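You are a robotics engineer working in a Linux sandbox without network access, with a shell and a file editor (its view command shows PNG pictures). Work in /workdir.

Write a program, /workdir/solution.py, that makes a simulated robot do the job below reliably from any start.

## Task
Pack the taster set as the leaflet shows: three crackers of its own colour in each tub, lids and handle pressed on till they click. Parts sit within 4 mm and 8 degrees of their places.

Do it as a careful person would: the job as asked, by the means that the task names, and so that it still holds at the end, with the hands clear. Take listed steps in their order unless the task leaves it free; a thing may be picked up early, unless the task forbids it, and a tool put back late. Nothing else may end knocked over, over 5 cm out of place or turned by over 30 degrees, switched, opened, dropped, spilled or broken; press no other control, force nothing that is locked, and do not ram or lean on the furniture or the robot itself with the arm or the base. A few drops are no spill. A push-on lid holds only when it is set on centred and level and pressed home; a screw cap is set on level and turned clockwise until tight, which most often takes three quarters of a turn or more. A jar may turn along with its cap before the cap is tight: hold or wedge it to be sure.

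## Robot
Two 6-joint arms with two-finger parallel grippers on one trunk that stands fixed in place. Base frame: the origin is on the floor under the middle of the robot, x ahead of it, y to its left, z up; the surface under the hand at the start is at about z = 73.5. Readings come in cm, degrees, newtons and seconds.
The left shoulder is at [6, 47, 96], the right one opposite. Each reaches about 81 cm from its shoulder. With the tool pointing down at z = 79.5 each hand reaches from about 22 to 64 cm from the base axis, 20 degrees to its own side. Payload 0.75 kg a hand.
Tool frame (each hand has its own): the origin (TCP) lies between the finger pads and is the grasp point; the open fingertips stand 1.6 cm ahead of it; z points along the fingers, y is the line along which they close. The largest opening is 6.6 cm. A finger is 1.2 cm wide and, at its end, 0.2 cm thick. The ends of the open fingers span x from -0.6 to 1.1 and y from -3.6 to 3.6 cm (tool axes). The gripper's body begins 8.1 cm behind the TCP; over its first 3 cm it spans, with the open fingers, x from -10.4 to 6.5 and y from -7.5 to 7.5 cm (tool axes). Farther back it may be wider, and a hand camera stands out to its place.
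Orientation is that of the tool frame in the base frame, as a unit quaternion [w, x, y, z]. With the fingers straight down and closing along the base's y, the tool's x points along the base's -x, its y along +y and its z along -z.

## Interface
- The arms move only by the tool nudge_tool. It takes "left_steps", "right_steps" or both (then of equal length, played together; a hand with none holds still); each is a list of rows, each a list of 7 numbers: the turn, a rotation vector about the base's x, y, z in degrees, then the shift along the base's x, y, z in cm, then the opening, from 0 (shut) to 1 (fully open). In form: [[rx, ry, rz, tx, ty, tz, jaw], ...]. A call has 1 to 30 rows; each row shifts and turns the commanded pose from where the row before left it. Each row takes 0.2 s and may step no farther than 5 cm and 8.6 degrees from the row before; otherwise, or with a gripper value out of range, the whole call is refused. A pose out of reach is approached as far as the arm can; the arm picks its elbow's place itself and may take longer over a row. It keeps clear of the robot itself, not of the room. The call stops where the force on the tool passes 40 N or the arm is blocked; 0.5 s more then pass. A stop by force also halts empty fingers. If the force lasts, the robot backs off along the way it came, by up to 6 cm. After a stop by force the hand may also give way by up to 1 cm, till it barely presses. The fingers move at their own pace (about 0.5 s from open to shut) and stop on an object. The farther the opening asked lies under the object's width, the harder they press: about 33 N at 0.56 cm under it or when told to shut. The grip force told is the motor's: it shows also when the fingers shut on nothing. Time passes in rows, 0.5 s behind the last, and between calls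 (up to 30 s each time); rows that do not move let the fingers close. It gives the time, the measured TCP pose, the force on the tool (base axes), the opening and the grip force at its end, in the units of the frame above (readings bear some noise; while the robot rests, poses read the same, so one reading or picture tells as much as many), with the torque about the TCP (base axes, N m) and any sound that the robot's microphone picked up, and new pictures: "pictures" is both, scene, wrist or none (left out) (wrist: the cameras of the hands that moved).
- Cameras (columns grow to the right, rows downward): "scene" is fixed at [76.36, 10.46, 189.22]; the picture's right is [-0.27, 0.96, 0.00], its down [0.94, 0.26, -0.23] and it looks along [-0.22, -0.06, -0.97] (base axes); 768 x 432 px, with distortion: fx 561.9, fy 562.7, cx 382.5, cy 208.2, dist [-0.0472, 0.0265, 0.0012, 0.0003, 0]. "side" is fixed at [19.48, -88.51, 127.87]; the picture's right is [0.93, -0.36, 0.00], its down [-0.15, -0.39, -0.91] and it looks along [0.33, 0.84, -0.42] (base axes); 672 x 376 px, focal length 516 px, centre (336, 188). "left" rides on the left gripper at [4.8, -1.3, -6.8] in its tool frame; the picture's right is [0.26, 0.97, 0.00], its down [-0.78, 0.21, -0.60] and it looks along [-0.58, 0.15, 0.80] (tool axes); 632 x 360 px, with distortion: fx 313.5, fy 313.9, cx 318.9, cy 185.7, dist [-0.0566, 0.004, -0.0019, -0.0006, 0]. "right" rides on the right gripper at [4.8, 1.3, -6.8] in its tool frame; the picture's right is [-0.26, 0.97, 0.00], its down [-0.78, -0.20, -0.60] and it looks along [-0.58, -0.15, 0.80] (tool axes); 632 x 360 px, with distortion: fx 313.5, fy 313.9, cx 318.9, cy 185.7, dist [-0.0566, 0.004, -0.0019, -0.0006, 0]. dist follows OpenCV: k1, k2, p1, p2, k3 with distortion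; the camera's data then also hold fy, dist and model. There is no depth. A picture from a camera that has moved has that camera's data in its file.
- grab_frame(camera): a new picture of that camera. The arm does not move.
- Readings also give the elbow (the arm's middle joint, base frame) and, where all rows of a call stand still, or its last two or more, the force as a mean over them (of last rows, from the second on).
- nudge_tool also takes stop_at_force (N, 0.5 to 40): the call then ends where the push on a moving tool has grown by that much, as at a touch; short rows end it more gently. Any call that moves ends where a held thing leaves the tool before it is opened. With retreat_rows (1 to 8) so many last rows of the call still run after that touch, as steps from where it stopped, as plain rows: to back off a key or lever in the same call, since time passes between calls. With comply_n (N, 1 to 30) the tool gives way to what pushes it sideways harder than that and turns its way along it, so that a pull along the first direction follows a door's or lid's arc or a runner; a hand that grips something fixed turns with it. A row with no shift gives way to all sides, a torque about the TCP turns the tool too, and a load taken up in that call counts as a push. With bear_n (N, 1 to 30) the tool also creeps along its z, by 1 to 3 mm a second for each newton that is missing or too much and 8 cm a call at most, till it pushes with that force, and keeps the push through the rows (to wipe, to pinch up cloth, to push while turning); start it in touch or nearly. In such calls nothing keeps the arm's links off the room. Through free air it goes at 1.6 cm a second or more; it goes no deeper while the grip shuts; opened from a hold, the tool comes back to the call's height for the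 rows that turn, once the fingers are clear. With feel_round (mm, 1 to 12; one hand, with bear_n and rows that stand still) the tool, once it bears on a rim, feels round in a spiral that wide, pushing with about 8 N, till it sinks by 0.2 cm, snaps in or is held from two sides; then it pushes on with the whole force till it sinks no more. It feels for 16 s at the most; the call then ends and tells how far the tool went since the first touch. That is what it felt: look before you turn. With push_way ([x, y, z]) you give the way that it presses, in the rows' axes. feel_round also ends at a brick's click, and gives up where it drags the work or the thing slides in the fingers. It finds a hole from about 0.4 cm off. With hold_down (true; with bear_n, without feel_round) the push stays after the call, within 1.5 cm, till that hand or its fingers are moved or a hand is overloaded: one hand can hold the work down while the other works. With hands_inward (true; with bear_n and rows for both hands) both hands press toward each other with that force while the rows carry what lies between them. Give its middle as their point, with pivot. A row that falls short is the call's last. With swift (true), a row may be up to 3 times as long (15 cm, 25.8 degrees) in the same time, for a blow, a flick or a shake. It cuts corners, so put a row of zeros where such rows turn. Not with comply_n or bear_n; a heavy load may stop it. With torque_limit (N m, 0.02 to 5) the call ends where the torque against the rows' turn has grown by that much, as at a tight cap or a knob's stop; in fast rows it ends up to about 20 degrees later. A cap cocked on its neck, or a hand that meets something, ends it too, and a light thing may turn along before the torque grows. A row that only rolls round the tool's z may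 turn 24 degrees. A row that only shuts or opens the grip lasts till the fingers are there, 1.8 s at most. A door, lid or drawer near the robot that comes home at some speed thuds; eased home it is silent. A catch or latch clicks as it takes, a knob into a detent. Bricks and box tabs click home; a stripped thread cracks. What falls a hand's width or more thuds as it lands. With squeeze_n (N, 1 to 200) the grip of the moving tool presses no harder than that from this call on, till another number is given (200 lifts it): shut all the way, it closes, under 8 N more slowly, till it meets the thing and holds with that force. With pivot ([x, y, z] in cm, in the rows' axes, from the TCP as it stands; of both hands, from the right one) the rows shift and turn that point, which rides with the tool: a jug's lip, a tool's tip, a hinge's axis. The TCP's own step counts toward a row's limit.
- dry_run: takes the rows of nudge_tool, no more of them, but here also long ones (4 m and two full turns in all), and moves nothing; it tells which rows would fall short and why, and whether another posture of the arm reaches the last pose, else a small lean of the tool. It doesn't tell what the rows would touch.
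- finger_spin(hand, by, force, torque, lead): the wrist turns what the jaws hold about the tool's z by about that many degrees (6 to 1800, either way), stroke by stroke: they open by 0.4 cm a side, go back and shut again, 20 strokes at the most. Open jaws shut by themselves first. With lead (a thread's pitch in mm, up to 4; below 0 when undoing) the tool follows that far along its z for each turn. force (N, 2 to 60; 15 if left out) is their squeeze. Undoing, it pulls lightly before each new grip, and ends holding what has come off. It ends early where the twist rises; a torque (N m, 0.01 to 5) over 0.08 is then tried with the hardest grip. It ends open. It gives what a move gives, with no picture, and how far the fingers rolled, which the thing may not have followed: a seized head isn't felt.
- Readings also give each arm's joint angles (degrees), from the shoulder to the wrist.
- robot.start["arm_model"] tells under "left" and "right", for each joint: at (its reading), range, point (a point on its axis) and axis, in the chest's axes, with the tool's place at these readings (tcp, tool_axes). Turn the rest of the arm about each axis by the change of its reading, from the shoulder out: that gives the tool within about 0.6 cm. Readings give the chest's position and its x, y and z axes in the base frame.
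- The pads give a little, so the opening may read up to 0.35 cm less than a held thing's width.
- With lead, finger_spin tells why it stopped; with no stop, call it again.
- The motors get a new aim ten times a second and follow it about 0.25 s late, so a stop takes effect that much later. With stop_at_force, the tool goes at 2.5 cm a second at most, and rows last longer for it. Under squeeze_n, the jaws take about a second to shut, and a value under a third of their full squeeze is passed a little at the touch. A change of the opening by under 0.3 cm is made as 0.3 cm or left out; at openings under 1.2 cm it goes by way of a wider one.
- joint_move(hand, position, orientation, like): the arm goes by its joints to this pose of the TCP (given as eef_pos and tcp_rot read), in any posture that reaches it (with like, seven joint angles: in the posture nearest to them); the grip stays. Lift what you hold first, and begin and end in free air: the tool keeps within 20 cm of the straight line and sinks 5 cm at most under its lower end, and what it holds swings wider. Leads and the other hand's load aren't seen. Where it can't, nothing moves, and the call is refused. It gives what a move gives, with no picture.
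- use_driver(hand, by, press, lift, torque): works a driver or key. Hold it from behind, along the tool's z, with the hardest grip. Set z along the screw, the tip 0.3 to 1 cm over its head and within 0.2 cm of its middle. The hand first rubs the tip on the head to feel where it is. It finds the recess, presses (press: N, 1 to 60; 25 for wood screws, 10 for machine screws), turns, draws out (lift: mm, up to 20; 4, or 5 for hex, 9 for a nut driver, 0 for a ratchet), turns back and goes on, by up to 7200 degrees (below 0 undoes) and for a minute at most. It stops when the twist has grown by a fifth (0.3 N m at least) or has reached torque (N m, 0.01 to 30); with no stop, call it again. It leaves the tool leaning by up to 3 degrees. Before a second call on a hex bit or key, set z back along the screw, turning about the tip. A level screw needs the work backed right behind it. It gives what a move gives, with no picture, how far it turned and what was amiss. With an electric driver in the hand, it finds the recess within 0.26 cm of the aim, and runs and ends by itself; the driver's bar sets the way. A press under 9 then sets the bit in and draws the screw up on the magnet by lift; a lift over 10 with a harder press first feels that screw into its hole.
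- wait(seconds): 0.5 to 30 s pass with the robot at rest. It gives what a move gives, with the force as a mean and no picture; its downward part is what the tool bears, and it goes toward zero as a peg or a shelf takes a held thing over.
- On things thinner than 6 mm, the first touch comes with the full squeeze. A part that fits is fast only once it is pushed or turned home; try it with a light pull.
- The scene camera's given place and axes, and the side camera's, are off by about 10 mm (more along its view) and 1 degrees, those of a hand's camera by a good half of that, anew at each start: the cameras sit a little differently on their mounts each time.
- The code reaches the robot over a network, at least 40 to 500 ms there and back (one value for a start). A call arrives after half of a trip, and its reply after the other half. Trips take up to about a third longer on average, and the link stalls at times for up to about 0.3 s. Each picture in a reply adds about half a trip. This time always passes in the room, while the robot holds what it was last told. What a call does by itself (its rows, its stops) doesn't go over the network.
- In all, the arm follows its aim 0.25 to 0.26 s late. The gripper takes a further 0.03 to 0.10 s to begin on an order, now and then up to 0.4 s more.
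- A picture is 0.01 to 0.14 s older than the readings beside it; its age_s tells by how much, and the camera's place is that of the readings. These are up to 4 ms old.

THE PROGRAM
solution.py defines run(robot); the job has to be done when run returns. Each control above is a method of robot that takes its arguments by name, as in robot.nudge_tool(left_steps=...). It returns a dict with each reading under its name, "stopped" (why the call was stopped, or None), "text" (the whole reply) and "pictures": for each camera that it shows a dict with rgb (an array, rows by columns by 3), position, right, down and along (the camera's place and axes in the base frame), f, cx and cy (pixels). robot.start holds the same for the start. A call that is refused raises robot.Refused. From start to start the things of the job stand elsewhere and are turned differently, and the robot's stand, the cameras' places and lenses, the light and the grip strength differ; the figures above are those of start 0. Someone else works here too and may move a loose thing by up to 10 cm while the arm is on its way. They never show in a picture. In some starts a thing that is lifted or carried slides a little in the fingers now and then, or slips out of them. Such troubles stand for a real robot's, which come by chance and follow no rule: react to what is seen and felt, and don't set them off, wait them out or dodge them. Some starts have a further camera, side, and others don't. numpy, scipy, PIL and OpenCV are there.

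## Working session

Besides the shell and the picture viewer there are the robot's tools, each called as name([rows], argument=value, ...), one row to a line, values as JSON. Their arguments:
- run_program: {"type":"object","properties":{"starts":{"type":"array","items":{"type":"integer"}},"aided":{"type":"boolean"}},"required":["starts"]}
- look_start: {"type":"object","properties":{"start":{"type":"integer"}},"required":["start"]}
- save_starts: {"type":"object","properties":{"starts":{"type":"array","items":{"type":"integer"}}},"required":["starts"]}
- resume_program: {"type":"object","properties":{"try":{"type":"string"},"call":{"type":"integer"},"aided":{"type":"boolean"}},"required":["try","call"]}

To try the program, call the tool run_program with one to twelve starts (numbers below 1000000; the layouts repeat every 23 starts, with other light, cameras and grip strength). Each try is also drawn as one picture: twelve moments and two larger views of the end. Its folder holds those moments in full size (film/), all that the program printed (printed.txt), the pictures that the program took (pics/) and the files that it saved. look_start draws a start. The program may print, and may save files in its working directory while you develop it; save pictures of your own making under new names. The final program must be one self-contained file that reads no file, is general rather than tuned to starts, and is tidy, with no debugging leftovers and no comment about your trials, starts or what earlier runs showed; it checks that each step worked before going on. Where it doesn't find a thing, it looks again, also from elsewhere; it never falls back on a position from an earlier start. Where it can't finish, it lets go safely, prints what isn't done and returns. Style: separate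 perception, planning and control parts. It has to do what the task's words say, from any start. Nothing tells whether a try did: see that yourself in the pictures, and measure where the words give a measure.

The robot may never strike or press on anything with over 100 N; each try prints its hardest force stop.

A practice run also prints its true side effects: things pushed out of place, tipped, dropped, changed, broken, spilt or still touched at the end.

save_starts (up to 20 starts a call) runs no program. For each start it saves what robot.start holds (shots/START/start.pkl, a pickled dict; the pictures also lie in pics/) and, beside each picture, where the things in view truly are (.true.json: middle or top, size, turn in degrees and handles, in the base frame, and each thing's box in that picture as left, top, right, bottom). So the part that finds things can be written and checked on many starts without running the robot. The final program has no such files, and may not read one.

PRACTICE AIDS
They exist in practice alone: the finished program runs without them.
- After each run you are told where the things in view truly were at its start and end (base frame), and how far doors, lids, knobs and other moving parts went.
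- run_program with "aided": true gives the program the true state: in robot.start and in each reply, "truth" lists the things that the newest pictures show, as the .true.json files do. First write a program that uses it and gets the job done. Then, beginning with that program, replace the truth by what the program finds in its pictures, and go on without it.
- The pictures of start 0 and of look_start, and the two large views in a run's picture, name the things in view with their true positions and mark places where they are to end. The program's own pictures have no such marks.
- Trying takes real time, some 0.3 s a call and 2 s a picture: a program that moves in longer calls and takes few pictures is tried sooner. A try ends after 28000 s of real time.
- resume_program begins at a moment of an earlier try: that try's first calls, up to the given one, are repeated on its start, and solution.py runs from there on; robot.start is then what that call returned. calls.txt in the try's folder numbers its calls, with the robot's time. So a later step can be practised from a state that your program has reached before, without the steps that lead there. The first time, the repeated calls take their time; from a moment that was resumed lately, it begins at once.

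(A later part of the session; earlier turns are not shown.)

```bash
cd /workdir && cat src/20_perception.py
```

```text
# ======================================================================================
# Perception: pictures, edge fits, calibration and finding the parts
# ======================================================================================

HUES = {"green": (85, 155), "orange": (13, 31), "red": (-9, 12), "pink": (-50, -10), "wood": (22, 44),
        "table": (65, 200)}
TINTS = {"green": (-0.6, 0.75, -0.15), "orange": (0.75, -0.05, -0.7), "red": (0.8, -0.5, -0.3),
         "pink": (0.65, -0.75, 0.1), "dark": (-0.58, -0.58, -0.58), "clear": (0.55, 0.3, 0.75)}


def sample(image, pixels):
    """Bilinear samples of an image at an array of (column, row) pairs."""
    pixels = np.asarray(pixels, np.float32)
    grid = pixels.reshape(-1, pixels.shape[-2], 2)
    out = cv2.remap(image, grid[..., 0], grid[..., 1], cv2.INTER_LINEAR, borderMode=cv2.BORDER_REPLICATE)
    return out.reshape(pixels.shape[:-1] + image.shape[2:])


def told_camera(picture):
    """The camera's pose as the robot tells it."""
    u, _, vt = np.linalg.svd(np.array([picture["right"], picture["down"], picture["along"]], float).T)
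    return pose(picture["position"], u @ vt)


class View:
    """A picture with its lens, the camera's pose and a map of what the robot itself hides."""

    def __init__(self, picture, frame):
        self.rgb = np.asarray(picture["rgb"], np.float32)
        self.height, self.width = self.rgb.shape[:2]
        self.focal = np.array([picture["f"], picture.get("fy", picture["f"])])
        self.centre = np.array([picture["cx"], picture["cy"]])
        self.lens = np.array(picture.get("dist", np.zeros(5)), float)
        self.frame = frame
        self.hue, self.saturation, self.value = cv2.split(
            cv2.cvtColor(cv2.GaussianBlur(self.rgb, (0, 0), 0.8) / 255, cv2.COLOR_RGB2HSV))
        self.hue[self.hue > 240] -= 360
        self.hidden = np.zeros(self.value.shape, np.uint8)

    @property
    def eye(self):
        return self.frame[:3, 3]

    def pixels(self, local):
        """Where points given in the camera's own axes show in the picture."""
        depth = np.maximum(local[..., 2], 1e-2)
        x, y = local[..., 0] / depth, local[..., 1] / depth
        k1, k2, p1, p2, k3 = self.lens
        r2 = np.minimum(x * x + y * y, 3.0)
        gain = 1 + r2 * (k1 + r2 * (k2 + r2 * k3))
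        return np.stack([x * gain + 2 * p1 * x * y + p2 * (r2 + 2 * x * x),
                         y * gain + p1 * (r2 + 2 * y * y) + 2 * p2 * x * y], -1) * self.focal + self.centre

    def project(self, points):
        return self.pixels((np.asarray(points) - self.eye) @ self.frame[:3, :3])

    def within(self, pixels, margin=0):
        return np.all((pixels > margin) & (pixels < [self.width - 1 - margin, self.height - 1 - margin]), -1)

    def clear(self, pixels):
        return self.within(pixels) & (sample(self.hidden, pixels) == 0)

    def purity(self, colour):
        """The saturation where the picture has a colour, and zero elsewhere."""
        low, high = HUES[colour]
        return self.saturation * ((self.hue > low) & (self.hue < high) & (self.value > 0.1))

    def coloured(self, colour, least=0.36):
        return (self.purity(colour) > least).astype(np.float32)

    def hide_robot(self):
        self.hidden[(self.value < 0.27) & (self.saturation * self.value < 0.08)] = 1


class WristView(View):
    """A hand camera's picture; its pose follows the arm's calibration."""

    def __init__(self, reply, model):
        super().__init__(reply["pictures"][model.side], None)
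        self.model = model
        self.q = read_joints(reply, model.side)
        self.opening = reply[model.side + "_gripper_width"]
        self.refresh()
        self.hide_robot()
        for side in (-1, 1):
            tip = np.array([TIP_FRONT, self.opening / 2, TIP_Z])
            outer, back = tip + [0, TIP_THICKNESS, 0], tip + [TIP_BACK - TIP_FRONT, 0, 0]
            corners = np.array([outer + 6 * OUTER_EDGE, outer + 3 * OUTER_EDGE, outer, tip, back,
                                back + 3 * INNER_EDGE, back + 6.5 * INNER_EDGE]) * [1, side, 1]
            outline = self.project(apply(self.tool, corners))
            below = [[outline[-1, 0], 2000], [outline[0, 0] + side * 600, 2000], outline[0] + [side * 600, 0]]
            cv2.fillPoly(self.hidden, [np.round(np.vstack([outline, below])).astype(np.int32)], 1)
        self.hidden = cv2.dilate(self.hidden, np.ones((5, 5), np.uint8))

    def refresh(self):
        self.tool = self.model.true_pose(self.q)
        self.frame = self.tool @ self.model.mount


# ---- Fitting a part's edges to pictures ----

class Edges:
    """Points along edges of a part, in its own frame.

    `tint` is the way the colour changes on crossing the edge toward `inside`; without it any
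    change counts.  With `width` the points lie on a line of that width and tint instead.  A
    `shaded` part is told from what is behind it by its colour alone, however dark that is.
    """

    def __init__(self, points, tangents, keep=slice(None), tint=None, inside=(0, 0, 0), width=0.0, shaded=False):
        self.points, self.tangents = points[keep], tangents[keep]
        self.inside = np.broadcast_to(np.asarray(inside, float), points.shape)[keep]
        self.tint, self.width, self.shaded = tint, width, shaded


def circle(radius, z, count, x=0.0):
    angle = (np.arange(count) + 0.5) * 2 * np.pi / count
    out = np.c_[np.cos(angle), np.sin(angle), np.zeros(count)]
    return radius * out + [x, 0, z], np.cross(UP, out)


def segment(start, end, count):
    start, end = np.asarray(start, float), np.asarray(end, float)
    return start + np.outer((np.arange(count) + 0.5) / count, end - start), np.tile(unit(end - start), (count, 1))


def joined(pieces):
    return tuple(np.vstack(part) for part in zip(*pieces))


def faces_eye(points, tangents, eye):
    """Whether the upright wall under a counter-clockwise edge is turned toward the eye."""
    return np.sum((eye - points) * np.cross(tangents, UP), 1) > 0


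def behind_wall(points, eye, x, inner, outer, low, high):
    """Whether an upright tube at (x, 0) lies between each point and the eye."""
    rays = eye - points
    along = (np.linspace(low, high, 12) - points[:, 2:]) / rays[:, 2:]
    radius = np.hypot(points[:, :1] + along * rays[:, :1] - x, points[:, 1:2] + along * rays[:, 1:2])
    ahead = along > 1e-3
    return (np.where(ahead, radius, np.inf).min(1) < outer) & (np.where(ahead, radius, -np.inf).max(1) > inner)


def find_edges(view, frame, edges, reach):
    """Looks across each edge point, `reach` pixels either way.

    Returns the points that were found, their pixels, the normals there and their weights, and the
    number of points that were open to view.
    """
    nothing = np.zeros((0, 3)), np.zeros((0, 2)), np.zeros((0, 2)), np.zeros(0), 0
    if not len(edges.points):
        return nothing
    world = apply(frame, edges.points)
    pixels = view.project(world)
    tangent = unit(view.project(apply(frame, edges.points + 0.01 * edges.tangents)) - pixels)
    normal = tangent[:, ::-1] * [-1, 1]
    inward = view.project(apply(frame, edges.points + 0.02 * (edges.inside - edges.points))) - pixels
    normal *= np.where(np.sum(normal * inward, 1) < 0, -1, 1)[:, None]
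    ends = pixels[:, None] + np.linspace(-1, 1, 5)[:, None] * normal[:, None] * min(reach, 6)
    seen = view.clear(ends).all(1)
    if not seen.any():
        return nothing
    points, pixels, tangent, normal = edges.points[seen], pixels[seen], tangent[seen], normal[seen]

    flank = 3
    if edges.width:
        flank += int(round(edges.width * view.focal[0] / np.linalg.norm(world.mean(0) - view.eye))) + 1
    offsets = np.arange(-2 * reach - flank, 2 * reach + flank + 1) / 2
    line = pixels[:, None] + offsets[:, None] * normal[:, None]
    image = view.rgb
    if edges.shaded:
        solid = cv2.morphologyEx(view.purity(edges.tint), cv2.MORPH_CLOSE, np.ones((5, 5), np.uint8))
        image = np.clip(solid, 0.3, 0.65)[..., None] * np.float32(TINTS[edges.tint]) * 200
    profile = sum(sample(image, line + along * tangent[:, None]) for along in (-1, 0, 1)) / 3

    def at(shift):
        return profile[:, flank + shift:len(offsets) - flank + shift]

    if edges.width:
        middle = (at(-1) + at(0) + at(1)) / 3
        sides = np.stack([middle - at(-flank), middle - at(flank)]) @ TINTS[edges.tint]
        strength = 2 * sides.mean(0) + 2 * sides.min(0)
    else:
        change = at(2) + at(1) - at(-1) - at(-2)
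        strength = np.linalg.norm(change, axis=-1) if edges.tint is None else change @ TINTS[edges.tint]
    offsets = offsets[flank:-flank]
    peak = (strength[:, 1:-1] >= strength[:, :-2]) & (strength[:, 1:-1] >= strength[:, 2:])
    best = np.argmax(peak * strength[:, 1:-1] * np.exp(-0.4 * (offsets[1:-1] / reach) ** 2), 1)
    rows = np.arange(len(points))
    before, top, after = (strength[rows, best + k] for k in range(3))
    offset = offsets[best + 1] + 0.25 * np.clip((before - after) / np.minimum(before - 2 * top + after, -1e-6), -1, 1)
    found = peak[rows, best] & (top > 12)
    return (points[found], (pixels + offset[:, None] * normal)[found], normal[found],
            np.clip(top[found] / 50, 0, 1), len(points))


class Fit:
    """A fitted pose, what the edges alone tell of it, and how many edge points agree with it."""

    def __init__(self, frame, information, agreeing, open_to_view):
        self.frame, self.information, self.agreeing = frame, information, agreeing
        self.share = agreeing / max(open_to_view, 1)

    def good(self, points, share):
        return self.agreeing >= points and self.share >= share


FREE = np.r_[[3.0] * 3, [0.2] * 3]
UPRIGHT = np.array([3.0, 3.0, 0.2, 1e-5, 1e-5, 0.2])


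def fit_edges(views, guess, outline, spread, reaches=(8, 5, 3, 2)):
    """Moves a part from `guess` till its edges match the views.

    `outline(eye)` lists the edges seen from a point of the part's frame; `spread` says how far
    the guess may be off in each of the six ways.
    """
    frame, prior = guess, np.diag(1 / np.square(spread))
    for reach in reaches:
        marks = [(view, *find_edges(view, frame, edges, reach))
                 for view in views for edges in outline(apply(inverse(frame), view.eye))]
        open_to_view = sum(mark[-1] for mark in marks)
        marks = [mark for mark in marks if len(mark[1])]
        if not marks:
            return Fit(frame, np.zeros((6, 6)), 0, open_to_view)
        weight = np.concatenate([mark[4] for mark in marks])

        def misses(candidate):
            return np.concatenate([np.sum((view.project(apply(candidate, points)) - pixels) * normals, 1)
                                   for view, points, pixels, normals, _, _ in marks])

        miss = misses(frame)
        slope = np.stack([(misses(nudged(frame, step)) - miss) / 1e-4 for step in np.eye(6) * 1e-4], 1)
        off, step = difference(frame, guess), np.zeros(6)
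        for scale in np.geomspace(reach, max(reach / 5, 0.5), 8):
            robust = weight / (1 + ((miss + slope @ step) / scale) ** 2)
            information = (slope.T * robust) @ slope / max(reach / 2, 1.0) ** 2
            pull = (slope.T * robust) @ miss / max(reach / 2, 1.0) ** 2
            step = -np.linalg.solve(information + prior, pull + prior @ off)
        frame = nudged(frame, step)
    return Fit(frame, information, int(np.sum(np.abs(misses(frame)) < 0.6 * reaches[-1])), open_to_view)


def finger_edges(opening):
    pieces = []
    for side in (-1, 1):
        flip = np.array([1, side, 1])
        front = np.array([TIP_FRONT, opening / 2 + 0.015, TIP_Z])
        back, outer = front + [TIP_BACK - TIP_FRONT, 0, 0], front + [0, TIP_THICKNESS, 0]
        lines = ((outer + 0.15 * OUTER_EDGE, outer + 4 * OUTER_EDGE, 30),
                 (0.85 * front + 0.15 * back, 0.15 * front + 0.85 * back, 10),
                 (back + 0.15 * INNER_EDGE, back + 5 * INNER_EDGE, 30))
        pieces.append(Edges(*joined(segment(a * flip, b * flip, n) for a, b, n in lines), tint="dark",
                            inside=(0, side * (opening / 2 + 0.5), -0.5)))
    return pieces


def carrier_edges(eye, filled=()):
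    """The carrier's edges in sight of the eye, with tubs standing in the `filled` sockets."""
    length, width, top = PLATE
    corners = [(-length, -width), (length, -width), (length, width), (-length, width)]
    pieces = []
    for k in range(4):
        points, tangents = segment(corners[k] + (top,), corners[(k + 1) % 4] + (top,), (50, 16)[k % 2])
        patched = (k == 0) & (np.abs((points[:, 0] + 3.6) % 7.2 - 3.6) < 2.2) & (np.abs(points[:, 0]) < 10)
        keep = ~patched & ~faces_eye(points, tangents, eye)
        pieces.append((points[keep], tangents[keep]))
    rim = joined(pieces)
    pieces = []
    for colour, x in SOCKET_X.items():
        pieces += [circle(RING_OUTER, RING_TOP, 32, x), segment((x - 2, -3.18, top), (x + 2, -3.18, top), 10)]
        pieces += [segment((x + end, -3.2, top), (x + end, -4.1, top), 4) for end in (-2.01, 2.01)]
        if colour not in filled:
            pieces += [circle(RING_INNER, RING_TOP, 32, x), circle(DISC_RADIUS, top, 40, x)]
    for x in (-BOSS_X, BOSS_X):
        pieces += [circle(BOSS_OUTER, BOSS_TOP, 12, x), circle(BOSS_INNER, BOSS_TOP, 10, x)]

    def in_sight(points):
        hidden = np.zeros(len(points), bool)
        for colour, x in SOCKET_X.items():
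            hidden |= behind_wall(points, eye, x, RING_INNER - 0.1, RING_OUTER + 0.1, top, RING_TOP - 0.01)
            if colour in filled:
                hidden |= behind_wall(points, eye, x, 0, TUB_RADIUS + 0.2, RING_TOP, TUB_HEIGHT + 1.2)
        for x in (-BOSS_X, BOSS_X):
            hidden |= behind_wall(points, eye, x, 0, BOSS_OUTER + 0.1, top, BOSS_TOP - 0.01)
        return ~hidden

    details = joined(pieces)
    return [Edges(*rim, in_sight(rim[0]), "pink"), Edges(*details, in_sight(details[0]))]


def lid_edges(eye, colour):
    """The lid's outline: of each of its two rims, the part that lies beyond the other."""
    pieces = []
    for radius, z, way in ((LID_RADIUS - 0.035, LID_HEIGHT, 1), (LID_RADIUS, 0, -1)):
        points, tangents = circle(radius, z, 72)
        keep = faces_eye(points, tangents, eye) != (way * (eye[2] - z) > 0)
        pieces.append((points[keep], tangents[keep]))
    return [Edges(*joined(pieces), tint=colour, inside=(0, 0, LID_HEIGHT / 2))]


def tub_edges(eye, colour):
    """The bright rim and both edges of the band, which also shows through the wall."""
    pieces = [Edges(*circle(*TUB_RIM, 72), tint="clear", width=0.12)]
    for (radius, z), way in zip(TUB_BAND, (1, -1)):
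        points, tangents = circle(radius, z, 60)
        breadth = np.sum(unit(eye - points) * np.cross(tangents, UP), 1)
        pieces.append(Edges(points, tangents, np.abs(breadth) > 0.15, colour, points + way * UP))
    return pieces


def cracker_edges(eye, colour):
    points = np.vstack([circle(radius, z, 48)[0] for radius, z in CRACKER_PROFILE])
< truncated lines 317-365 >
...ard = unit(np.cross(finger.tangents, finger.points - view.eye)) * 0.15
        inward *= np.sign(np.sum(inward * (finger.inside - finger.points), 1))[:, None]
        for way in (1, -1):
            score = score + way * sample(dark, view.project(finger.points + way * inward + shifts[:, None])).sum(1)
    view.frame = shifted(told, -shifts[np.argmax(score)])
    fit = fit_edges([view], np.eye(4), lambda eye: edges, np.r_[[0.6] * 3, [0.6 * DEG] * 3], (12, 8, 4, 2, 2))
    return inverse(fit.frame) @ view.frame if fit.good(70, 0.6) else None


class Calibration:
    """Learns the arms' joint offsets and flex from pictures of the carrier lying on the table."""

    OFFSET_SPREAD = np.array([1.0, 1.0, 1.0, 2.5, 2.5, 2.5]) * DEG
    FLEX_SPREAD = np.array([1e-3, 0.04, 0.08, 0.35, 0.3, 1e-3]) * DEG
    WOBBLE = np.r_[[0.03] * 3, [0.1 * DEG] * 3]

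    def __init__(self, models):
        self.models = models
        self.places = []
        self.sightings = []

    def new_place(self, carrier):
        """Later sightings are of the carrier lying near this pose."""
        self.places.append(np.r_[carrier[:2, 3], heading(carrier)])

    @property
    def carrier(self):
        return standing(*self.places[-1])

    def add(self, view, fit):
        covariance = np.linalg.inv(fit.information / 6 + np.diag(1 / FREE ** 2)) + np.diag(self.WOBBLE ** 2)
        self.sightings.append((view.model, view.q, inverse(view.frame) @ fit.frame, len(self.places) - 1,
                               np.linalg.cholesky(np.linalg.inv(covariance)).T))

    def solve(self):
        models = list(self.models.values())

        def misses(x):
            for model, values in zip(models, x[:24].reshape(2, 12)):
                model.offsets = values[:6] * self.OFFSET_SPREAD
                model.flex = values[6:] * self.FLEX_SPREAD
            places = [standing(*place) for place in x[24:].reshape(-1, 3)]
            return np.concatenate([x[:24]] + [
                weights @ difference(model.true_pose(q) @ model.mount @ seen, places[place])
                for model, q, seen, place, weights in self.sightings])

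        x = np.concatenate([np.r_[model.offsets / self.OFFSET_SPREAD, model.flex / self.FLEX_SPREAD]
                            for model in models] + self.places)
        for _ in range(2):
            miss = misses(x)
            slope = np.stack([(misses(x + step) - miss) / 1e-5 for step in np.eye(len(x)) * 1e-5], 1)
            weight = np.ones(len(miss))
            for _ in range(8):
                step = -np.linalg.solve((slope.T * weight) @ slope + 1e-6 * np.eye(len(x)), (slope.T * weight) @ miss)
                weight[24:] = 1 / np.hypot(1, (miss + slope @ step)[24:] / 2)
            x = x + step
        self.places = list(x[24:].reshape(-1, 3))
        return misses(x)[24:].reshape(-1, 6)


# ---- Searching the table ----

WORK_AREA = (np.array([18.0, -62.0]), np.array([82.0, 62.0]))


def around(frame, distance):
    return frame[:2, 3] - distance, frame[:2, 3] + distance


class TableMap:
    """Views laid flat onto a level plane, as a grid of cells over an area and a border round it."""

    def __init__(self, views, z, area, border, cell):
        self.views, self.cell = views, cell
        x, y = np.meshgrid(*(np.arange(low - border, high + border, cell) for low, high in zip(*area)), indexing="ij")
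        self.points = np.stack([x, y, np.full(x.shape, z)], -1)
        self.inside = np.all((self.points[..., :2] > area[0]) & (self.points[..., :2] < area[1]), -1)
        self.pixels = [view.project(self.points) for view in views]
        self.weights = []
        for view, pixels in zip(views, self.pixels):
            distance = np.linalg.norm(self.points - view.eye, axis=-1)
            self.weights.append((view.clear(pixels) & (view.eye[2] - z > 0.2 * distance)) / distance ** 4)
        self.seen = (sum(self.weights) > 0).astype(np.float32)

    def share(self, colour, least=0.36):
        """How much of each cell shows a colour, with the nearer views counting more."""
        shown = sum(sample(view.coloured(colour, least), pixels) * weight
                    for view, pixels, weight in zip(self.views, self.pixels, self.weights))
        return (shown / (sum(self.weights) + 1e-20)).astype(np.float32)

    def stencil(self, radius, yaw=0.0):
        """How far each cell of a square lies from its middle, along and across a heading."""
        steps = np.arange(-np.ceil(radius / self.cell), np.ceil(radius / self.cell) + 1) * self.cell
        x, y = np.meshgrid(steps, steps, indexing="ij")
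        return x * np.cos(yaw) + y * np.sin(yaw), y * np.cos(yaw) - x * np.sin(yaw)

    def mean(self, layer, stencil):
        """The mean of a layer under a stencil, for every cell; it fades where little was seen."""
        stencil = (stencil / stencil.sum()).astype(np.float32)
        total, seen = (cv2.filter2D(image, -1, stencil, borderType=cv2.BORDER_CONSTANT) for image in (layer, self.seen))
        return total / np.maximum(seen, 0.65)

    def best(self, score, yaw=0.0):
        cell = np.unravel_index(np.argmax(np.where(self.inside, score, -9)), score.shape)
        return float(score[cell]), standing(*self.points[cell][:2], yaw)


def first(pair):
    return pair[0]


def search_carrier(views, area, headings):
    """The score and pose of the best match for the carrier: 1 is a perfect match."""
    flat = TableMap(views, TABLE + PLATE[2], area, 16, 0.4)
    pink = flat.share("pink", 0.28)
    discs = {colour: flat.mean(flat.share(colour) - 0.5 * pink, np.hypot(*flat.stencil(1.6)) < 1.6) for colour in COLOURS}
    matches = []
    for yaw in headings:
        along, across = flat.stencil(15.5, yaw)
        beyond = np.maximum(np.abs(along) - PLATE[0], np.abs(across) - PLATE[1])
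        sockets = np.min([np.hypot(along - x, across) for x in SOCKET_X.values()], 0) < RING_INNER
        score = 0.75 * (flat.mean(pink, (beyond < 0) & ~sockets) - flat.mean(pink, (beyond > 0.4) & (beyond < 2)))
        for colour, x in SOCKET_X.items():
            cells = np.round(np.array([np.cos(yaw), np.sin(yaw)]) * x / flat.cell).astype(int)
            score += np.roll(discs[colour], -cells, (0, 1)) / 12
        matches.append(flat.best(score, yaw))
    return max(matches, key=first)


def search_stand(views, area):
    """The score and pose of the best match for the handle's stand; its x points to the left."""
    flat = TableMap(views, TABLE + STAND[2], area, 16, 0.4)
    wood = flat.share("wood")
    matches = []
    for yaw in np.arange(0, 180, 4) * DEG:
        along, across = flat.stencil(15.5, yaw)
        beyond = np.maximum(np.abs(along) - STAND[0], np.abs(across) - STAND[1])
        matches.append(flat.best(flat.mean(wood, beyond < 0) - flat.mean(wood, (beyond > 0.4) & (beyond < 2)), yaw))
    return max(matches, key=first)


# A round part shows its colour at a height, between two radii, and none of it beyond a third.
Look = namedtuple("Look", "height inner outer blank least_score edges reaches")
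LOOKS = {"tub": Look(5.45, 2.25, 2.65, 3.9, 0.25, tub_edges, (16, 10, 6, 3, 2)),
         "lid": Look(0.8, 0.0, 2.6, 3.8, 0.65, lid_edges, (16, 10, 6, 3, 2)),
         "cracker": Look(1.2, 0.0, 1.3, 2.2, 0.5, cracker_edges, (14, 10, 7, 5))}
SIZES = {"tub": (TUB_RADIUS, TUB_HEIGHT), "lid": (LID_RADIUS, LID_HEIGHT), "cracker": (CRACKER_RADIUS, CRACKER_HEIGHT)}


class Part:
    """A tub, a lid or a cracker; `frame` is where it was last seen."""

    def __init__(self, kind, colour):
        self.kind, self.colour, self.frame = kind, colour, None
        self.radius, self.height = SIZES[kind]
        self.packed = False

    def __str__(self):
        return f"{self.colour} {self.kind}"

    def fit(self, views, guess, spread):
        look = LOOKS[self.kind]
        return fit_edges(views, guess, partial(look.edges, colour=self.colour), spread, look.reaches)


def search_parts(views, kind, colour, area):
    """Scores and poses of what looks like a part of this kind and colour, the best first."""
    look = LOOKS[kind]
    flat = TableMap(views, TABLE + look.height, area, 5, 0.25)
    share, radius = flat.share(colour), np.hypot(*flat.stencil(look.blank + 0.7))
    score = flat.mean(share, (radius >= look.inner) & (radius < look.outer))
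    score -= 1.5 * flat.mean(share, (radius > look.blank) & (radius < look.blank + 0.7))
    if look.inner:
        score -= flat.mean(share, radius < 0.9)
    score = cv2.GaussianBlur(score, (0, 0), 0.8)
    matches = []
    while len(matches) < 6 and flat.best(score)[0] > look.least_score:
        matches.append(flat.best(score))
        score[np.linalg.norm(flat.points[..., :2] - matches[-1][1][:2, 3], axis=-1) < look.blank + 0.5] = -9
    return matches


def floor_under(view, frame):
    """The height of what a cracker lies on, told by the colour round it: table, carrier or tray."""
    ring = view.project(apply(standing(*frame[:2, 3]), circle(2.3, 0.4, 24)[0]))
    ring = ring[view.clear(ring)]
    if len(ring):
        for colour, least, z in (("table", 0.05, TABLE), ("pink", 0.28, TABLE + PLATE[2])):
            if sample(view.coloured(colour, least), ring).mean() > 0.5:
                return z
    return TRAY_FLOOR


def locate_part(view, part, matches):
    """The exact pose of a part standing at one of the matches, the nearest to its last place first."""
    for _, guess in sorted(matches, key=lambda match: gap(match[1], part.frame)):
        spread = UPRIGHT
        if part.kind == "cracker":
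            guess, spread = raised(guess, floor_under(view, guess) - TABLE), np.r_[1, 1, 0.06, 1e-5, 1e-5, 1e-5]
        fit = part.fit([view], guess, spread)
        if fit.good(18, 0.55):
            return fit.frame
    return None


def locate_carrier(view, guess, filled):
    """The carrier's fit in a view, if it lies within about a hand's width of the guess."""
    edges = partial(carrier_edges, filled=filled)
    fit = fit_edges([view], guess, edges, np.r_[[0.5] * 3, [1.5 * DEG] * 3])
    if not fit.good(40, 0.8):
        turns = np.arange(-48, 49, 4) if filled else np.arange(0, 360, 4)
        match = search_carrier([view], around(guess, 13), heading(guess) + turns * DEG)[1]
        fit = max(fit, fit_edges([view], match, edges, FREE, (12, 8, 5, 3, 2, 2)), key=lambda fit: fit.share)
    return fit if fit.good(40, 0.65) else None


def locate_held(view, part, held):
    """A part's pose in the tool's frame; it may have slid or turned in the fingers since `held`."""
    expected = view.tool @ held
    if part.kind == "cracker":
        fit = part.fit([view], expected, np.r_[0.5, 0.5, 0.08, [3 * DEG] * 3])
        return inverse(view.tool) @ fit.frame if fit.good(14, 0.6) else None
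    spread = np.r_[[1.0] * 3, [(8 if part.kind == "tub" else 3) * DEG] * 3]
    fit = part.fit([view], expected, spread)
    if not fit.good(30, 0.75):
        pad = pose((PAD_X, 0, TIP_Z - 0.5))
        slips = [pad @ pose((x, 0, z), about_y(angle * DEG)) @ inverse(pad)
                 for x, z, angle in itertools.product((-0.7, 0, 0.7), (0, 0.7), (-14, 0, 14))]
        fit = max((part.fit([view], view.tool @ slip @ held, spread) for slip in slips), key=lambda fit: fit.agreeing)
    return inverse(view.tool) @ fit.frame if fit.good(30, 0.55) else None


def locate_handle(views, guess, spread, sunk=0.0):
    fit = fit_edges(views, guess, partial(handle_edges, sunk=sunk), spread, (16, 10, 6, 3, 2))
    return fit.frame if fit.good(60, 0.55) else None


def locate_over_carrier(views, tools, carrier, held):
    """The carrier's pose, and the handle's in the tool that held it while the views were taken.

    Each camera is first set right by the carrier, so that the two agree far better than either
    agrees with the arms.
    """
    edges = partial(carrier_edges, filled=COLOURS)
    fit = fit_edges(views, carrier, edges, np.r_[0.5, 0.5, 0.03, 1e-4, 1e-4, 0.02])
    if not fit.good(100, 0.65):
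        return None, None
    for view, tool in zip(views, tools):
        own = fit_edges([view], fit.frame, edges, np.r_[[0.08] * 3, [0.15 * DEG] * 3], (4, 3, 2))
        view.frame = inverse(tool) @ fit.frame @ inverse(own.frame) @ view.frame
    return fit.frame, locate_handle(views, held, np.r_[[0.6] * 3, [2.5 * DEG] * 3])


class Bench:
    """What is known of the things on the table."""

    def __init__(self):
        self.carrier = self.stand = None
        self.tubs = {colour: Part("tub", colour) for colour in COLOURS}
        self.lids = {colour: Part("lid", colour) for colour in COLOURS}
        self.crackers = [Part("cracker", colour) for colour in COLOURS for _ in range(3)]
        self.handle_drawn = self.handle_on = False
        self.clutter = None

    @property
    def parts(self):
        return [*self.tubs.values(), *self.lids.values(), *self.crackers]

    @property
    def loose(self):
        return [part for part in self.parts if part.frame is not None and not part.packed]

    @property
    def filled(self):
        return [colour for colour, tub in self.tubs.items() if tub.packed]

    def socket(self, colour):
        return self.carrier @ pose((SOCKET_X[colour], 0, PLATE[2]))

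    def move_carrier(self, frame):
        for part in self.parts:
            if part.packed:
                part.frame = frame @ inverse(self.carrier) @ part.frame
        self.carrier = frame

    def could_be(self, part, frame):
        """Whether a match is not just a piece of the carrier, the stand or another part."""
        x, y, _ = np.abs(apply(inverse(self.carrier), frame[:3, 3]))
        if part.kind == "cracker":
            taken = min(np.hypot(x - at, y) for at in SOCKET_X.values()) < RING_OUTER + 0.6
        else:
            taken = x < PLATE[0] and y < PLATE[1]
        if self.stand is not None:
            taken |= np.all(np.abs(apply(inverse(self.stand), frame[:3, 3]))[:2] < STAND[:2])
        return not taken and all(other is part or gap(other.frame, frame) > other.radius + 1 for other in self.loose)

    def matches(self, views, part, area):
        return [match for match in search_parts(views, part.kind, part.colour, area) if self.could_be(part, match[1])]

    def take_stock(self, views):
        """Enters all that the views show, and maps what else covers the table."""
        score, stand = search_stand(views, WORK_AREA)
        self.stand = stand if score > 0.5 else None
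        for part in self.parts:
            matches = self.matches(views, part, WORK_AREA)
            part.frame = matches[0][1] if matches else None
        flat = TableMap(views, TABLE + 0.3, WORK_AREA, 0, 1.0)
        cells = flat.points[(flat.share("table", 0.05) < 0.35) & (flat.seen > 0)]
        beyond = np.abs(apply(inverse(self.carrier), cells))[:, :2] - PLATE[:2]
        keep = beyond.max(1) > 3
        for part in self.loose:
            if part.kind != "cracker":
                keep &= np.linalg.norm(cells[:, :2] - part.frame[:2, 3], axis=1) > part.radius + part.height + 1
        self.clutter = cells[keep, :2]
```

```bash
cd /workdir && cat src/30_planning.py src/40_control.py; cat dev/mk.py dev/harness.py dev/xbase.py
```

```text
# ======================================================================================
# Planning: how to hold the hand, where to look from and which way to go
# ======================================================================================

EASY_REACH = 57.5


def bearing(side, place):
    return np.arctan2(place[1] - SHOULDER[side][1], place[0] - SHOULDER[side][0])


def tool_axes(azimuth, lean):
    """The fingers point down and lean toward `azimuth`; they close level, across that way."""
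    return about_z(azimuth) @ about_y(-lean) @ TOOL_DOWN


def reachable(side, tool, reach=EASY_REACH):
    q = joints_for(side, tool)
    return (22 < wrist_reach(side, tool) < reach and -60 * DEG < q[1] < 66 * DEG and abs(q[3]) < 100 * DEG
            and 12 * DEG < q[4] < 118 * DEG and abs(q[5]) < 160 * DEG)


def viewpoint(model, target, distance, azimuth, slant, roll=0.0):
    """The tool pose that shows `target` between the fingertips, from `slant` off the upright."""
    sight = unit(model.mount[:3, :3] @ [0, -0.17, 1])
    axes = tool_axes(azimuth, slant - np.arctan2(-sight[0], sight[2]))
    axes = turn(axes @ sight * roll) @ axes
    return pose(np.asarray(target) - axes @ (sight * distance + model.mount[:3, 3]), axes)


def rest_pose(side):
    place = (28.0, 36.0 if side == "left" else -36.0, 103.0)
    return pose(place, tool_axes(bearing(side, place), 0.0))


# ---- Keeping clear of things ----
# An obstacle is an upright post on the table: x, y, radius and the z of its top.

def posts(frame, xs, radius, top):
    """A row of posts along a frame's x axis."""
    points = apply(frame, np.outer(xs, [1, 0, 0]))
    return np.c_[points[:, :2], np.full(len(points), radius), points[:, 2] + top]


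def hand_points(opening):
    """Points on the fingers, camera and body of a hand, in tool axes."""
    depth = np.array([0, 1, 2, 3, 4.5, 6, 8])
    y = opening / 2 + TIP_THICKNESS + OUTER_EDGE[1] * depth
    fingers = [np.c_[x, side * y, TIP_Z - depth] for side in (-1, 1)
               for x in (TIP_FRONT + OUTER_EDGE[0] * depth, TIP_BACK + INNER_EDGE[0] * depth)]
    body = list(itertools.product(np.linspace(-10.4, 6.5, 9), np.linspace(-7.5, 7.5, 7), [-8.1]))
    camera = list(itertools.product((3.5, 6.5), (-2.8, 0, 2.8), [-6.2]))
    return np.vstack(fingers + [body, camera])


def beside(points, obstacles):
    """How far each point is from each obstacle as seen from above."""
    return np.linalg.norm(points[:, None, :2] - obstacles[:, :2], axis=2) - obstacles[:, 2]


def clearance(points, obstacles):
    return np.maximum(beside(points, obstacles), points[:, 2:] - obstacles[:, 3]).min(initial=10.0)


def lift_needed(points, obstacles, margin):
    """How far the points must rise to pass the table and the obstacles by a margin."""
    short = np.where(beside(points, obstacles) < margin, obstacles[:, 3] - points[:, 2:], -np.inf)
    return max(short.max(initial=-np.inf), TABLE - points[:, 2].min()) + margin


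def route(side, start, goal, points, obstacles, margin=2.5):
    """Tool poses from start to goal: straight up, round the shoulder above everything, straight down."""
    ends = np.array([start[:3, 3], goal[:3, 3]])
    radii = np.linalg.norm(ends[:, :2] - SHOULDER[side][:2], axis=1)
    bearings = [bearing(side, end) for end in ends]
    first, last = (about_z(-angle) @ tool[:3, :3] for angle, tool in zip(bearings, (start, goal)))
    rolls = [np.arctan2(-axes[0, 1], axes[1, 1]) for axes in (first, last)]
    first, last = about_z(-rolls[0]) @ first, about_z(-rolls[1]) @ last
    swing = turn_vector(last @ first.T)
    turning = abs(bearings[1] + rolls[1] - bearings[0] - rolls[0]) + np.linalg.norm(swing)
    shares = np.linspace(0, 1, int(max(1.3 * gap(start, goal) / 3.5, turning / (7.5 * DEG))) + 2)
    tools = []
    for share in shares:
        radius, angle, roll, z = (a + share * (b - a) for a, b in (radii, bearings, rolls, ends[:, 2]))
        place = np.r_[SHOULDER[side][:2] + radius * np.array([np.cos(angle), np.sin(angle)]), z]
        tools.append(pose(place, about_z(angle + roll) @ turn(swing * share) @ first))
    lifts = np.array([max(lift_needed(apply(tool, points), obstacles, margin), 0) for tool in tools])
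    lifts = (lifts - 2.0 * np.maximum(np.abs(np.subtract.outer(*[np.arange(len(tools))] * 2)) - 1, 0)).max(1)
    tools = [raised(tool, lift) for tool, lift in zip(tools, lifts)]
    return tools[:1] * 2 * int(lifts[0] > 0.5) + tools[1:] + [tools[-1], goal] * int(lifts[-1] > 0)


# ---- Choosing a grasp ----

def grasp_pose(point, azimuth, lean, depth):
    """The tool pose that puts the middle of the pads, `depth` behind the fingertips, on a point."""
    axes = tool_axes(azimuth, lean)
    return pose(np.asarray(point) - axes @ [PAD_X - 0.08 * depth, 0, TIP_Z - depth], axes)


def strain(side, tool):
    """A cost for working at a pose: it grows near the end of the reach and with an odd wrist."""
    if not (reachable(side, tool, 59.0) and reachable(side, raised(tool, 8), 59.5)):
        return np.inf
    q = joints_for(side, tool)
    return (max(wrist_reach(side, tool) - 54.5, 0) ** 2 / 6 + (max(28 * DEG - q[4], 0) / (10 * DEG)) ** 2
            + (q[3] / (45 * DEG)) ** 2 + (q[5] / (90 * DEG)) ** 2)


def crowding(points, obstacles, wanted=1.5, least=0.3):
    """A cost for coming near obstacles."""
    room = clearance(points, obstacles)
    return np.inf if room < least else 3 * max(wanted - room, 0) ** 2


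# ======================================================================================
# Control: moving a hand, gripping and pressing
# ======================================================================================

class Trouble(Exception):
    """A step of the job could not be done."""


class Hand:
    """One arm.  Poses given to it and read from it are true poses, not the robot's readings."""

    SAG = 0.5

    def __init__(self, robot, model):
        self.robot, self.model, self.side = robot, model, model.side
        self.jaw = 1.0
        self.reply = robot.start
        self.command = raised(self.reading, 0.8)
        self.trim = np.r_[0, 0, self.SAG, 0, 0, 0]

    @property
    def reading(self):
        return forward(self.side, read_joints(self.reply, self.side))

    @property
    def pose(self):
        return self.model.true_pose(read_joints(self.reply, self.side))

    @property
    def opening(self):
        return self.reply[self.side + "_gripper_width"]

    @property
    def force(self):
        return np.array(self.reply[self.side + "_force"])

    def _aim(self, tool):
        return nudged(forward(self.side, self.model.readings_for(tool)), self.trim)

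    def _send(self, commands, speed=4.0, still=0, **options):
        """Plays straight legs through commanded poses; returns why the robot stopped, if it did."""
        rows = []
        for command in commands:
            step = difference(command, self.command)
            count = int(max(1, np.ceil(np.linalg.norm(step[:3]) / speed), np.ceil(np.linalg.norm(step[3:]) / (8 * DEG))))
            rows += [[*(step[3:] / DEG / count), *(step[:3] / count), self.jaw]] * count
            self.command = command
        rows += [[0.0] * 6 + [self.jaw]] * still
        for first in range(0, len(rows), 30):
            if first + 30 < len(rows):
                given = {key: value for key, value in options.items() if key != "pictures"}
            else:
                given = options
            self.reply = self.robot.nudge_tool(**{self.side + "_steps": rows[first:first + 30]}, **given)
            if self.reply["stopped"] or "out of reach" in self.reply["text"]:
                self.command = self.reading
                return self.reply["stopped"] or "out of reach"
        return None

    def jump(self, tool):
        """Goes to a pose in free air by the joints, which also makes the commanded pose known."""
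        command = self._aim(tool)
        x, y, z, w = Rotation.from_matrix(command[:3, :3]).as_quat()
        self.reply = self.robot.joint_move(hand=self.side, position=list(command[:3, 3]), orientation=[w, x, y, z])
        self.command = command

    def move(self, *tools, **options):
        return self._send([self._aim(tool) for tool in tools], **options)

    def shift(self, step, **options):
        return self._send([shifted(self.command, np.asarray(step, float))], **options)

    def look(self, *tools, **options):
        """Moves through the poses, if any, and takes a picture with this hand's camera."""
        self.move(*tools, still=1, pictures="wrist", **options)
        if self.side not in self.reply["pictures"]:
            self._send([], still=1, pictures="wrist")
        return WristView(self.reply, self.model)

    def arrive(self, tool, tolerance=0.1, point=(0, 0, 0), tries=6, rise=3.0):
        """Comes down onto a pose, again and again, till `point` of the tool is within tolerance.

        The joints' friction leaves the hand off its command, but by much the same each time it
        arrives the same way, so each miss is taken off the next command.
        """
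        wanted = apply(tool, point)
        for attempt in range(tries):
            command = self._aim(tool)
            stop = self._send([raised(command, rise * share) for share in (1, 1, 0.6, 0.25, 0)])
            if stop:
                return np.full(3, np.inf)
            now = self.pose
            miss, twist = apply(now, point) - wanted, difference(now, tool)[3:]
            if np.hypot(*miss[:2]) < tolerance and abs(miss[2]) < 0.25 and np.linalg.norm(twist) < 0.8 * DEG:
                break
            if np.linalg.norm(twist) < 0.5 * DEG:
                twist = np.zeros(3)
            gain = 1.0 if attempt == 0 or np.linalg.norm(miss) > 0.2 else 0.6
            self.trim -= gain * np.r_[miss - np.cross(twist, wanted - tool[:3, 3]), twist]
        return miss

    def set_jaws(self, opening, **options):
        self.jaw = float(np.clip(opening / FULL_OPENING, 0, 1))
        self._send([], still=1, **options)
        return self.opening

    def grip(self, squeeze):
        self.jaw = 0.0
        self._send([], still=1, squeeze_n=squeeze)
        self._send([], still=2)
        return self.opening
"""mk.py EXPERIMENT|job [RUN[_START] CALL]"""
import sys,glob,pickle,py_compile
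a=sys.argv[1:]; parts=sorted(glob.glob('/workdir/src/*.py'))
s=''.join(open(f).read() for f in parts)
if a[0]!='final':
    s+=open('/workdir/dev/xbase.py').read()+open(f'/workdir/dev/{a[0]}.py').read()
    st,fr='',0
    if len(a)>1:
        r=a[1].split('_'); d=sorted(glob.glob('/workdir/runs/%03d_start%s'%(int(r[0]),r[1] if len(r)>1 else '*')))[0]; fr=int(a[2])
        N=pickle.load(open(d+'/notes.pkl','rb'))[0]; c={i:k['data'] for i,t,k in N if t=='checkpoint'}
        if fr not in c: sys.exit(f'checkpoints: {list(c)}')
        st=c[fr]
    s+=f'\n_STATE={st!r}\n_FROM={fr}\n'+open('/workdir/dev/harness.py').read()
open('/workdir/solution.py','w').write(s); py_compile.compile('/workdir/solution.py',doraise=True)

# ---- development harness ----
import pickle as _pk, traceback as _tb, io as _io, base64 as _b64, zlib as _zl, time as _time
np.set_printoptions(precision=2, suppress=True, linewidth=220)
class _Log:
    def __init__(s, robot):
        s._r = robot; s.start = robot.start; s.Refused = robot.Refused; s.log = [('skipped', {}, {})] * _FROM; s.truth = {}; s.newest = []; s.refused = 0
        s._add('start', {}, robot.start)
    def _add(s, name, k, r):
        for t in r.get('truth') or []:
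            if 'cracker' not in t['name']: s.truth[t['name']] = t
        if r.get('truth'): s.newest = r['truth']
        for c, p in (r.get('pictures') or {}).items(): p['_id'] = (len(s.log), c)
        r = dict(r)
        r['pictures'] = {c: dict(p, rgb=cv2.imencode('.png', p['rgb'], [cv2.IMWRITE_PNG_COMPRESSION, 1])[1]) for c, p in (r.get('pictures') or {}).items()}
        s.log.append((name, k, r))
    def __getattr__(s, name):
        f = getattr(s._r, name)
        def g(**k):
            try: r = f(**k)
            except s.Refused as e:
                s.log.append((name, k, {'refused': str(e)})); print('REFUSED', e); raise
            s._add(name, k, r); return r
        return g
_NOTES = []
def note(tag, **k): _NOTES.append((len(LOG.log) - 1, tag, k))
_print = print
def print(*a, **k): _print('[%d]' % (len(LOG.log) - 1), *a, **k)
_vi = View.__init__
def _vinit(s, picture, frame): _vi(s, picture, frame); s.id = picture.get('_id')
View.__init__ = _vinit
_wi = WristView.__init__
def _winit(s, reply, model):
    _wi(s, reply, model); _MODELS[model.side] = model
    note('view', id=s.id, offsets=model.offsets.copy(), flex=model.flex.copy(), mount=model.mount.copy())
WristView.__init__ = _winit
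_MODELS = {}
class _P(_pk.Pickler):
    def persistent_id(s, o):
        if o is LOG: return 'robot'
        if isinstance(o, type) and o.__module__ == View.__module__: return 'class ' + o.__name__
        if isinstance(o, dict) and 'rgb' in o: return 'none'
    def reducer_override(s, o):
        if not isinstance(o, type) and type(o).__module__ == View.__module__ and o is not LOG: return type(o).__new__, (type(o),), o.__dict__
        return NotImplemented
class _U(_pk.Unpickler):
    def persistent_load(s, p): return LOG if p == 'robot' else None if p == 'none' else globals()[p[6:]]
def checkpoint(state, tag=''):
    b = _io.BytesIO(); _P(b).dump((state, LOG.truth)); note('checkpoint', data=_b64.b64encode(_zl.compress(b.getvalue())).decode()); print('CHECKPOINT', tag)
def resumed():
    if not _STATE: return None
    state, LOG.truth = _U(_io.BytesIO(_zl.decompress(_b64.b64decode(_STATE)))).load()
    return state
_run = run
def run(robot):
    global LOG
    LOG = _Log(robot); t0 = _time.time()
    try: _run(LOG)
    except Exception: print(_tb.format_exc())
    finally:
        print('real s', round(_time.time() - t0), 'cpu', round(_time.process_time()))
        _pk.dump(LOG.log, open('log.pkl', 'wb'))
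        _pk.dump((_NOTES, {k: (m.offsets, m.flex, m.mount) for k, m in _MODELS.items()}), open('notes.pkl', 'wb'))

def truth(name):
    t=[v for k,v in LOG.truth.items() if all(w in k for w in name.split())][0]
    return standing(*t['centre'][:2],t['yaw']*DEG,t['foot_top_z'][0])
def tell(name):
    for t in LOG.newest:
        if all(w in t['name'] for w in name.split()): print('   T',t['name'],t['centre'],'yaw',t['yaw'],'tilt',t['tilt'],t['foot_top_z'])
def extra(h):
    t=h.reply['text']; keys=('clock','left','right','chest')
    return [l for l in t.split('\n') if not l.startswith(keys) and l and not l.startswith('stops so')],{k:v for k,v in h.reply.items() if not k.startswith(keys+('stops so','text','pictures','truth')) and v}
def dd(a,b): return difference(a,b)*np.r_[1,1,1,[57.3]*3]
def st(h,tag=''): print(tag,'p',h.pose[:3,3],'F',h.force,'w',h.opening,h.reply[h.side+'_grasp_force'],*[e for e in extra(h) if e])
class XJob:
    def __init__(s,robot):
        s.robot=robot; s.models={k:ArmModel(k) for k in SIDES}; s.hands={k:Hand(robot,s.models[k]) for k in SIDES}
        s.cal=Calibration(s.models)
        for k in SIDES:
            s.models[k].mount=find_mount(robot.start,k); s.hands[k].jump(rest_pose(k))
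        p=robot.grab_frame(camera='scene')['pictures']['scene']; v=View(p,told_camera(p)); v.hide_robot()
        c,sc=search_carrier(v); print('carrier',c[:2,3],heading(c)/DEG,sc); s.cal.new_place(c)
    def calibrate(s,side,views=((34,0,40,0),(34,35,35,20),(34,-35,45,-20),(33,10,22,-25),(36,-10,55,25))):
        h=s.hands[side]
        for d,az,sl,roll in views:
            c=s.cal.carrier
            for more in range(0,30,3):
                T=viewpoint(h.model,c[:3,3],d,bearing(side,c[:3,3])+az*DEG,(sl+more)*DEG,roll*DEG)
                if reachable(side,T): break
            v=h.look(T); g,sc=search_carrier(v,around(c[:3,3],8),heading(c)+np.arange(-12,13,3)*DEG)
            f=fit_edges([v],g,carrier_edges,FREE,(12,8,5,3,2,2))
            print(side,round(sc,2),f.agreeing,round(f.share,2),'diff',dd(f.frame,c))
            if f.good(120,.6): s.cal.add(v,f); r=s.cal.solve()
        print(' off',h.model.offsets/DEG,'flex',h.model.flex/DEG,'car',s.cal.carrier[:2,3],heading(s.cal.carrier)/DEG)
        h.move(rest_pose(side))
```

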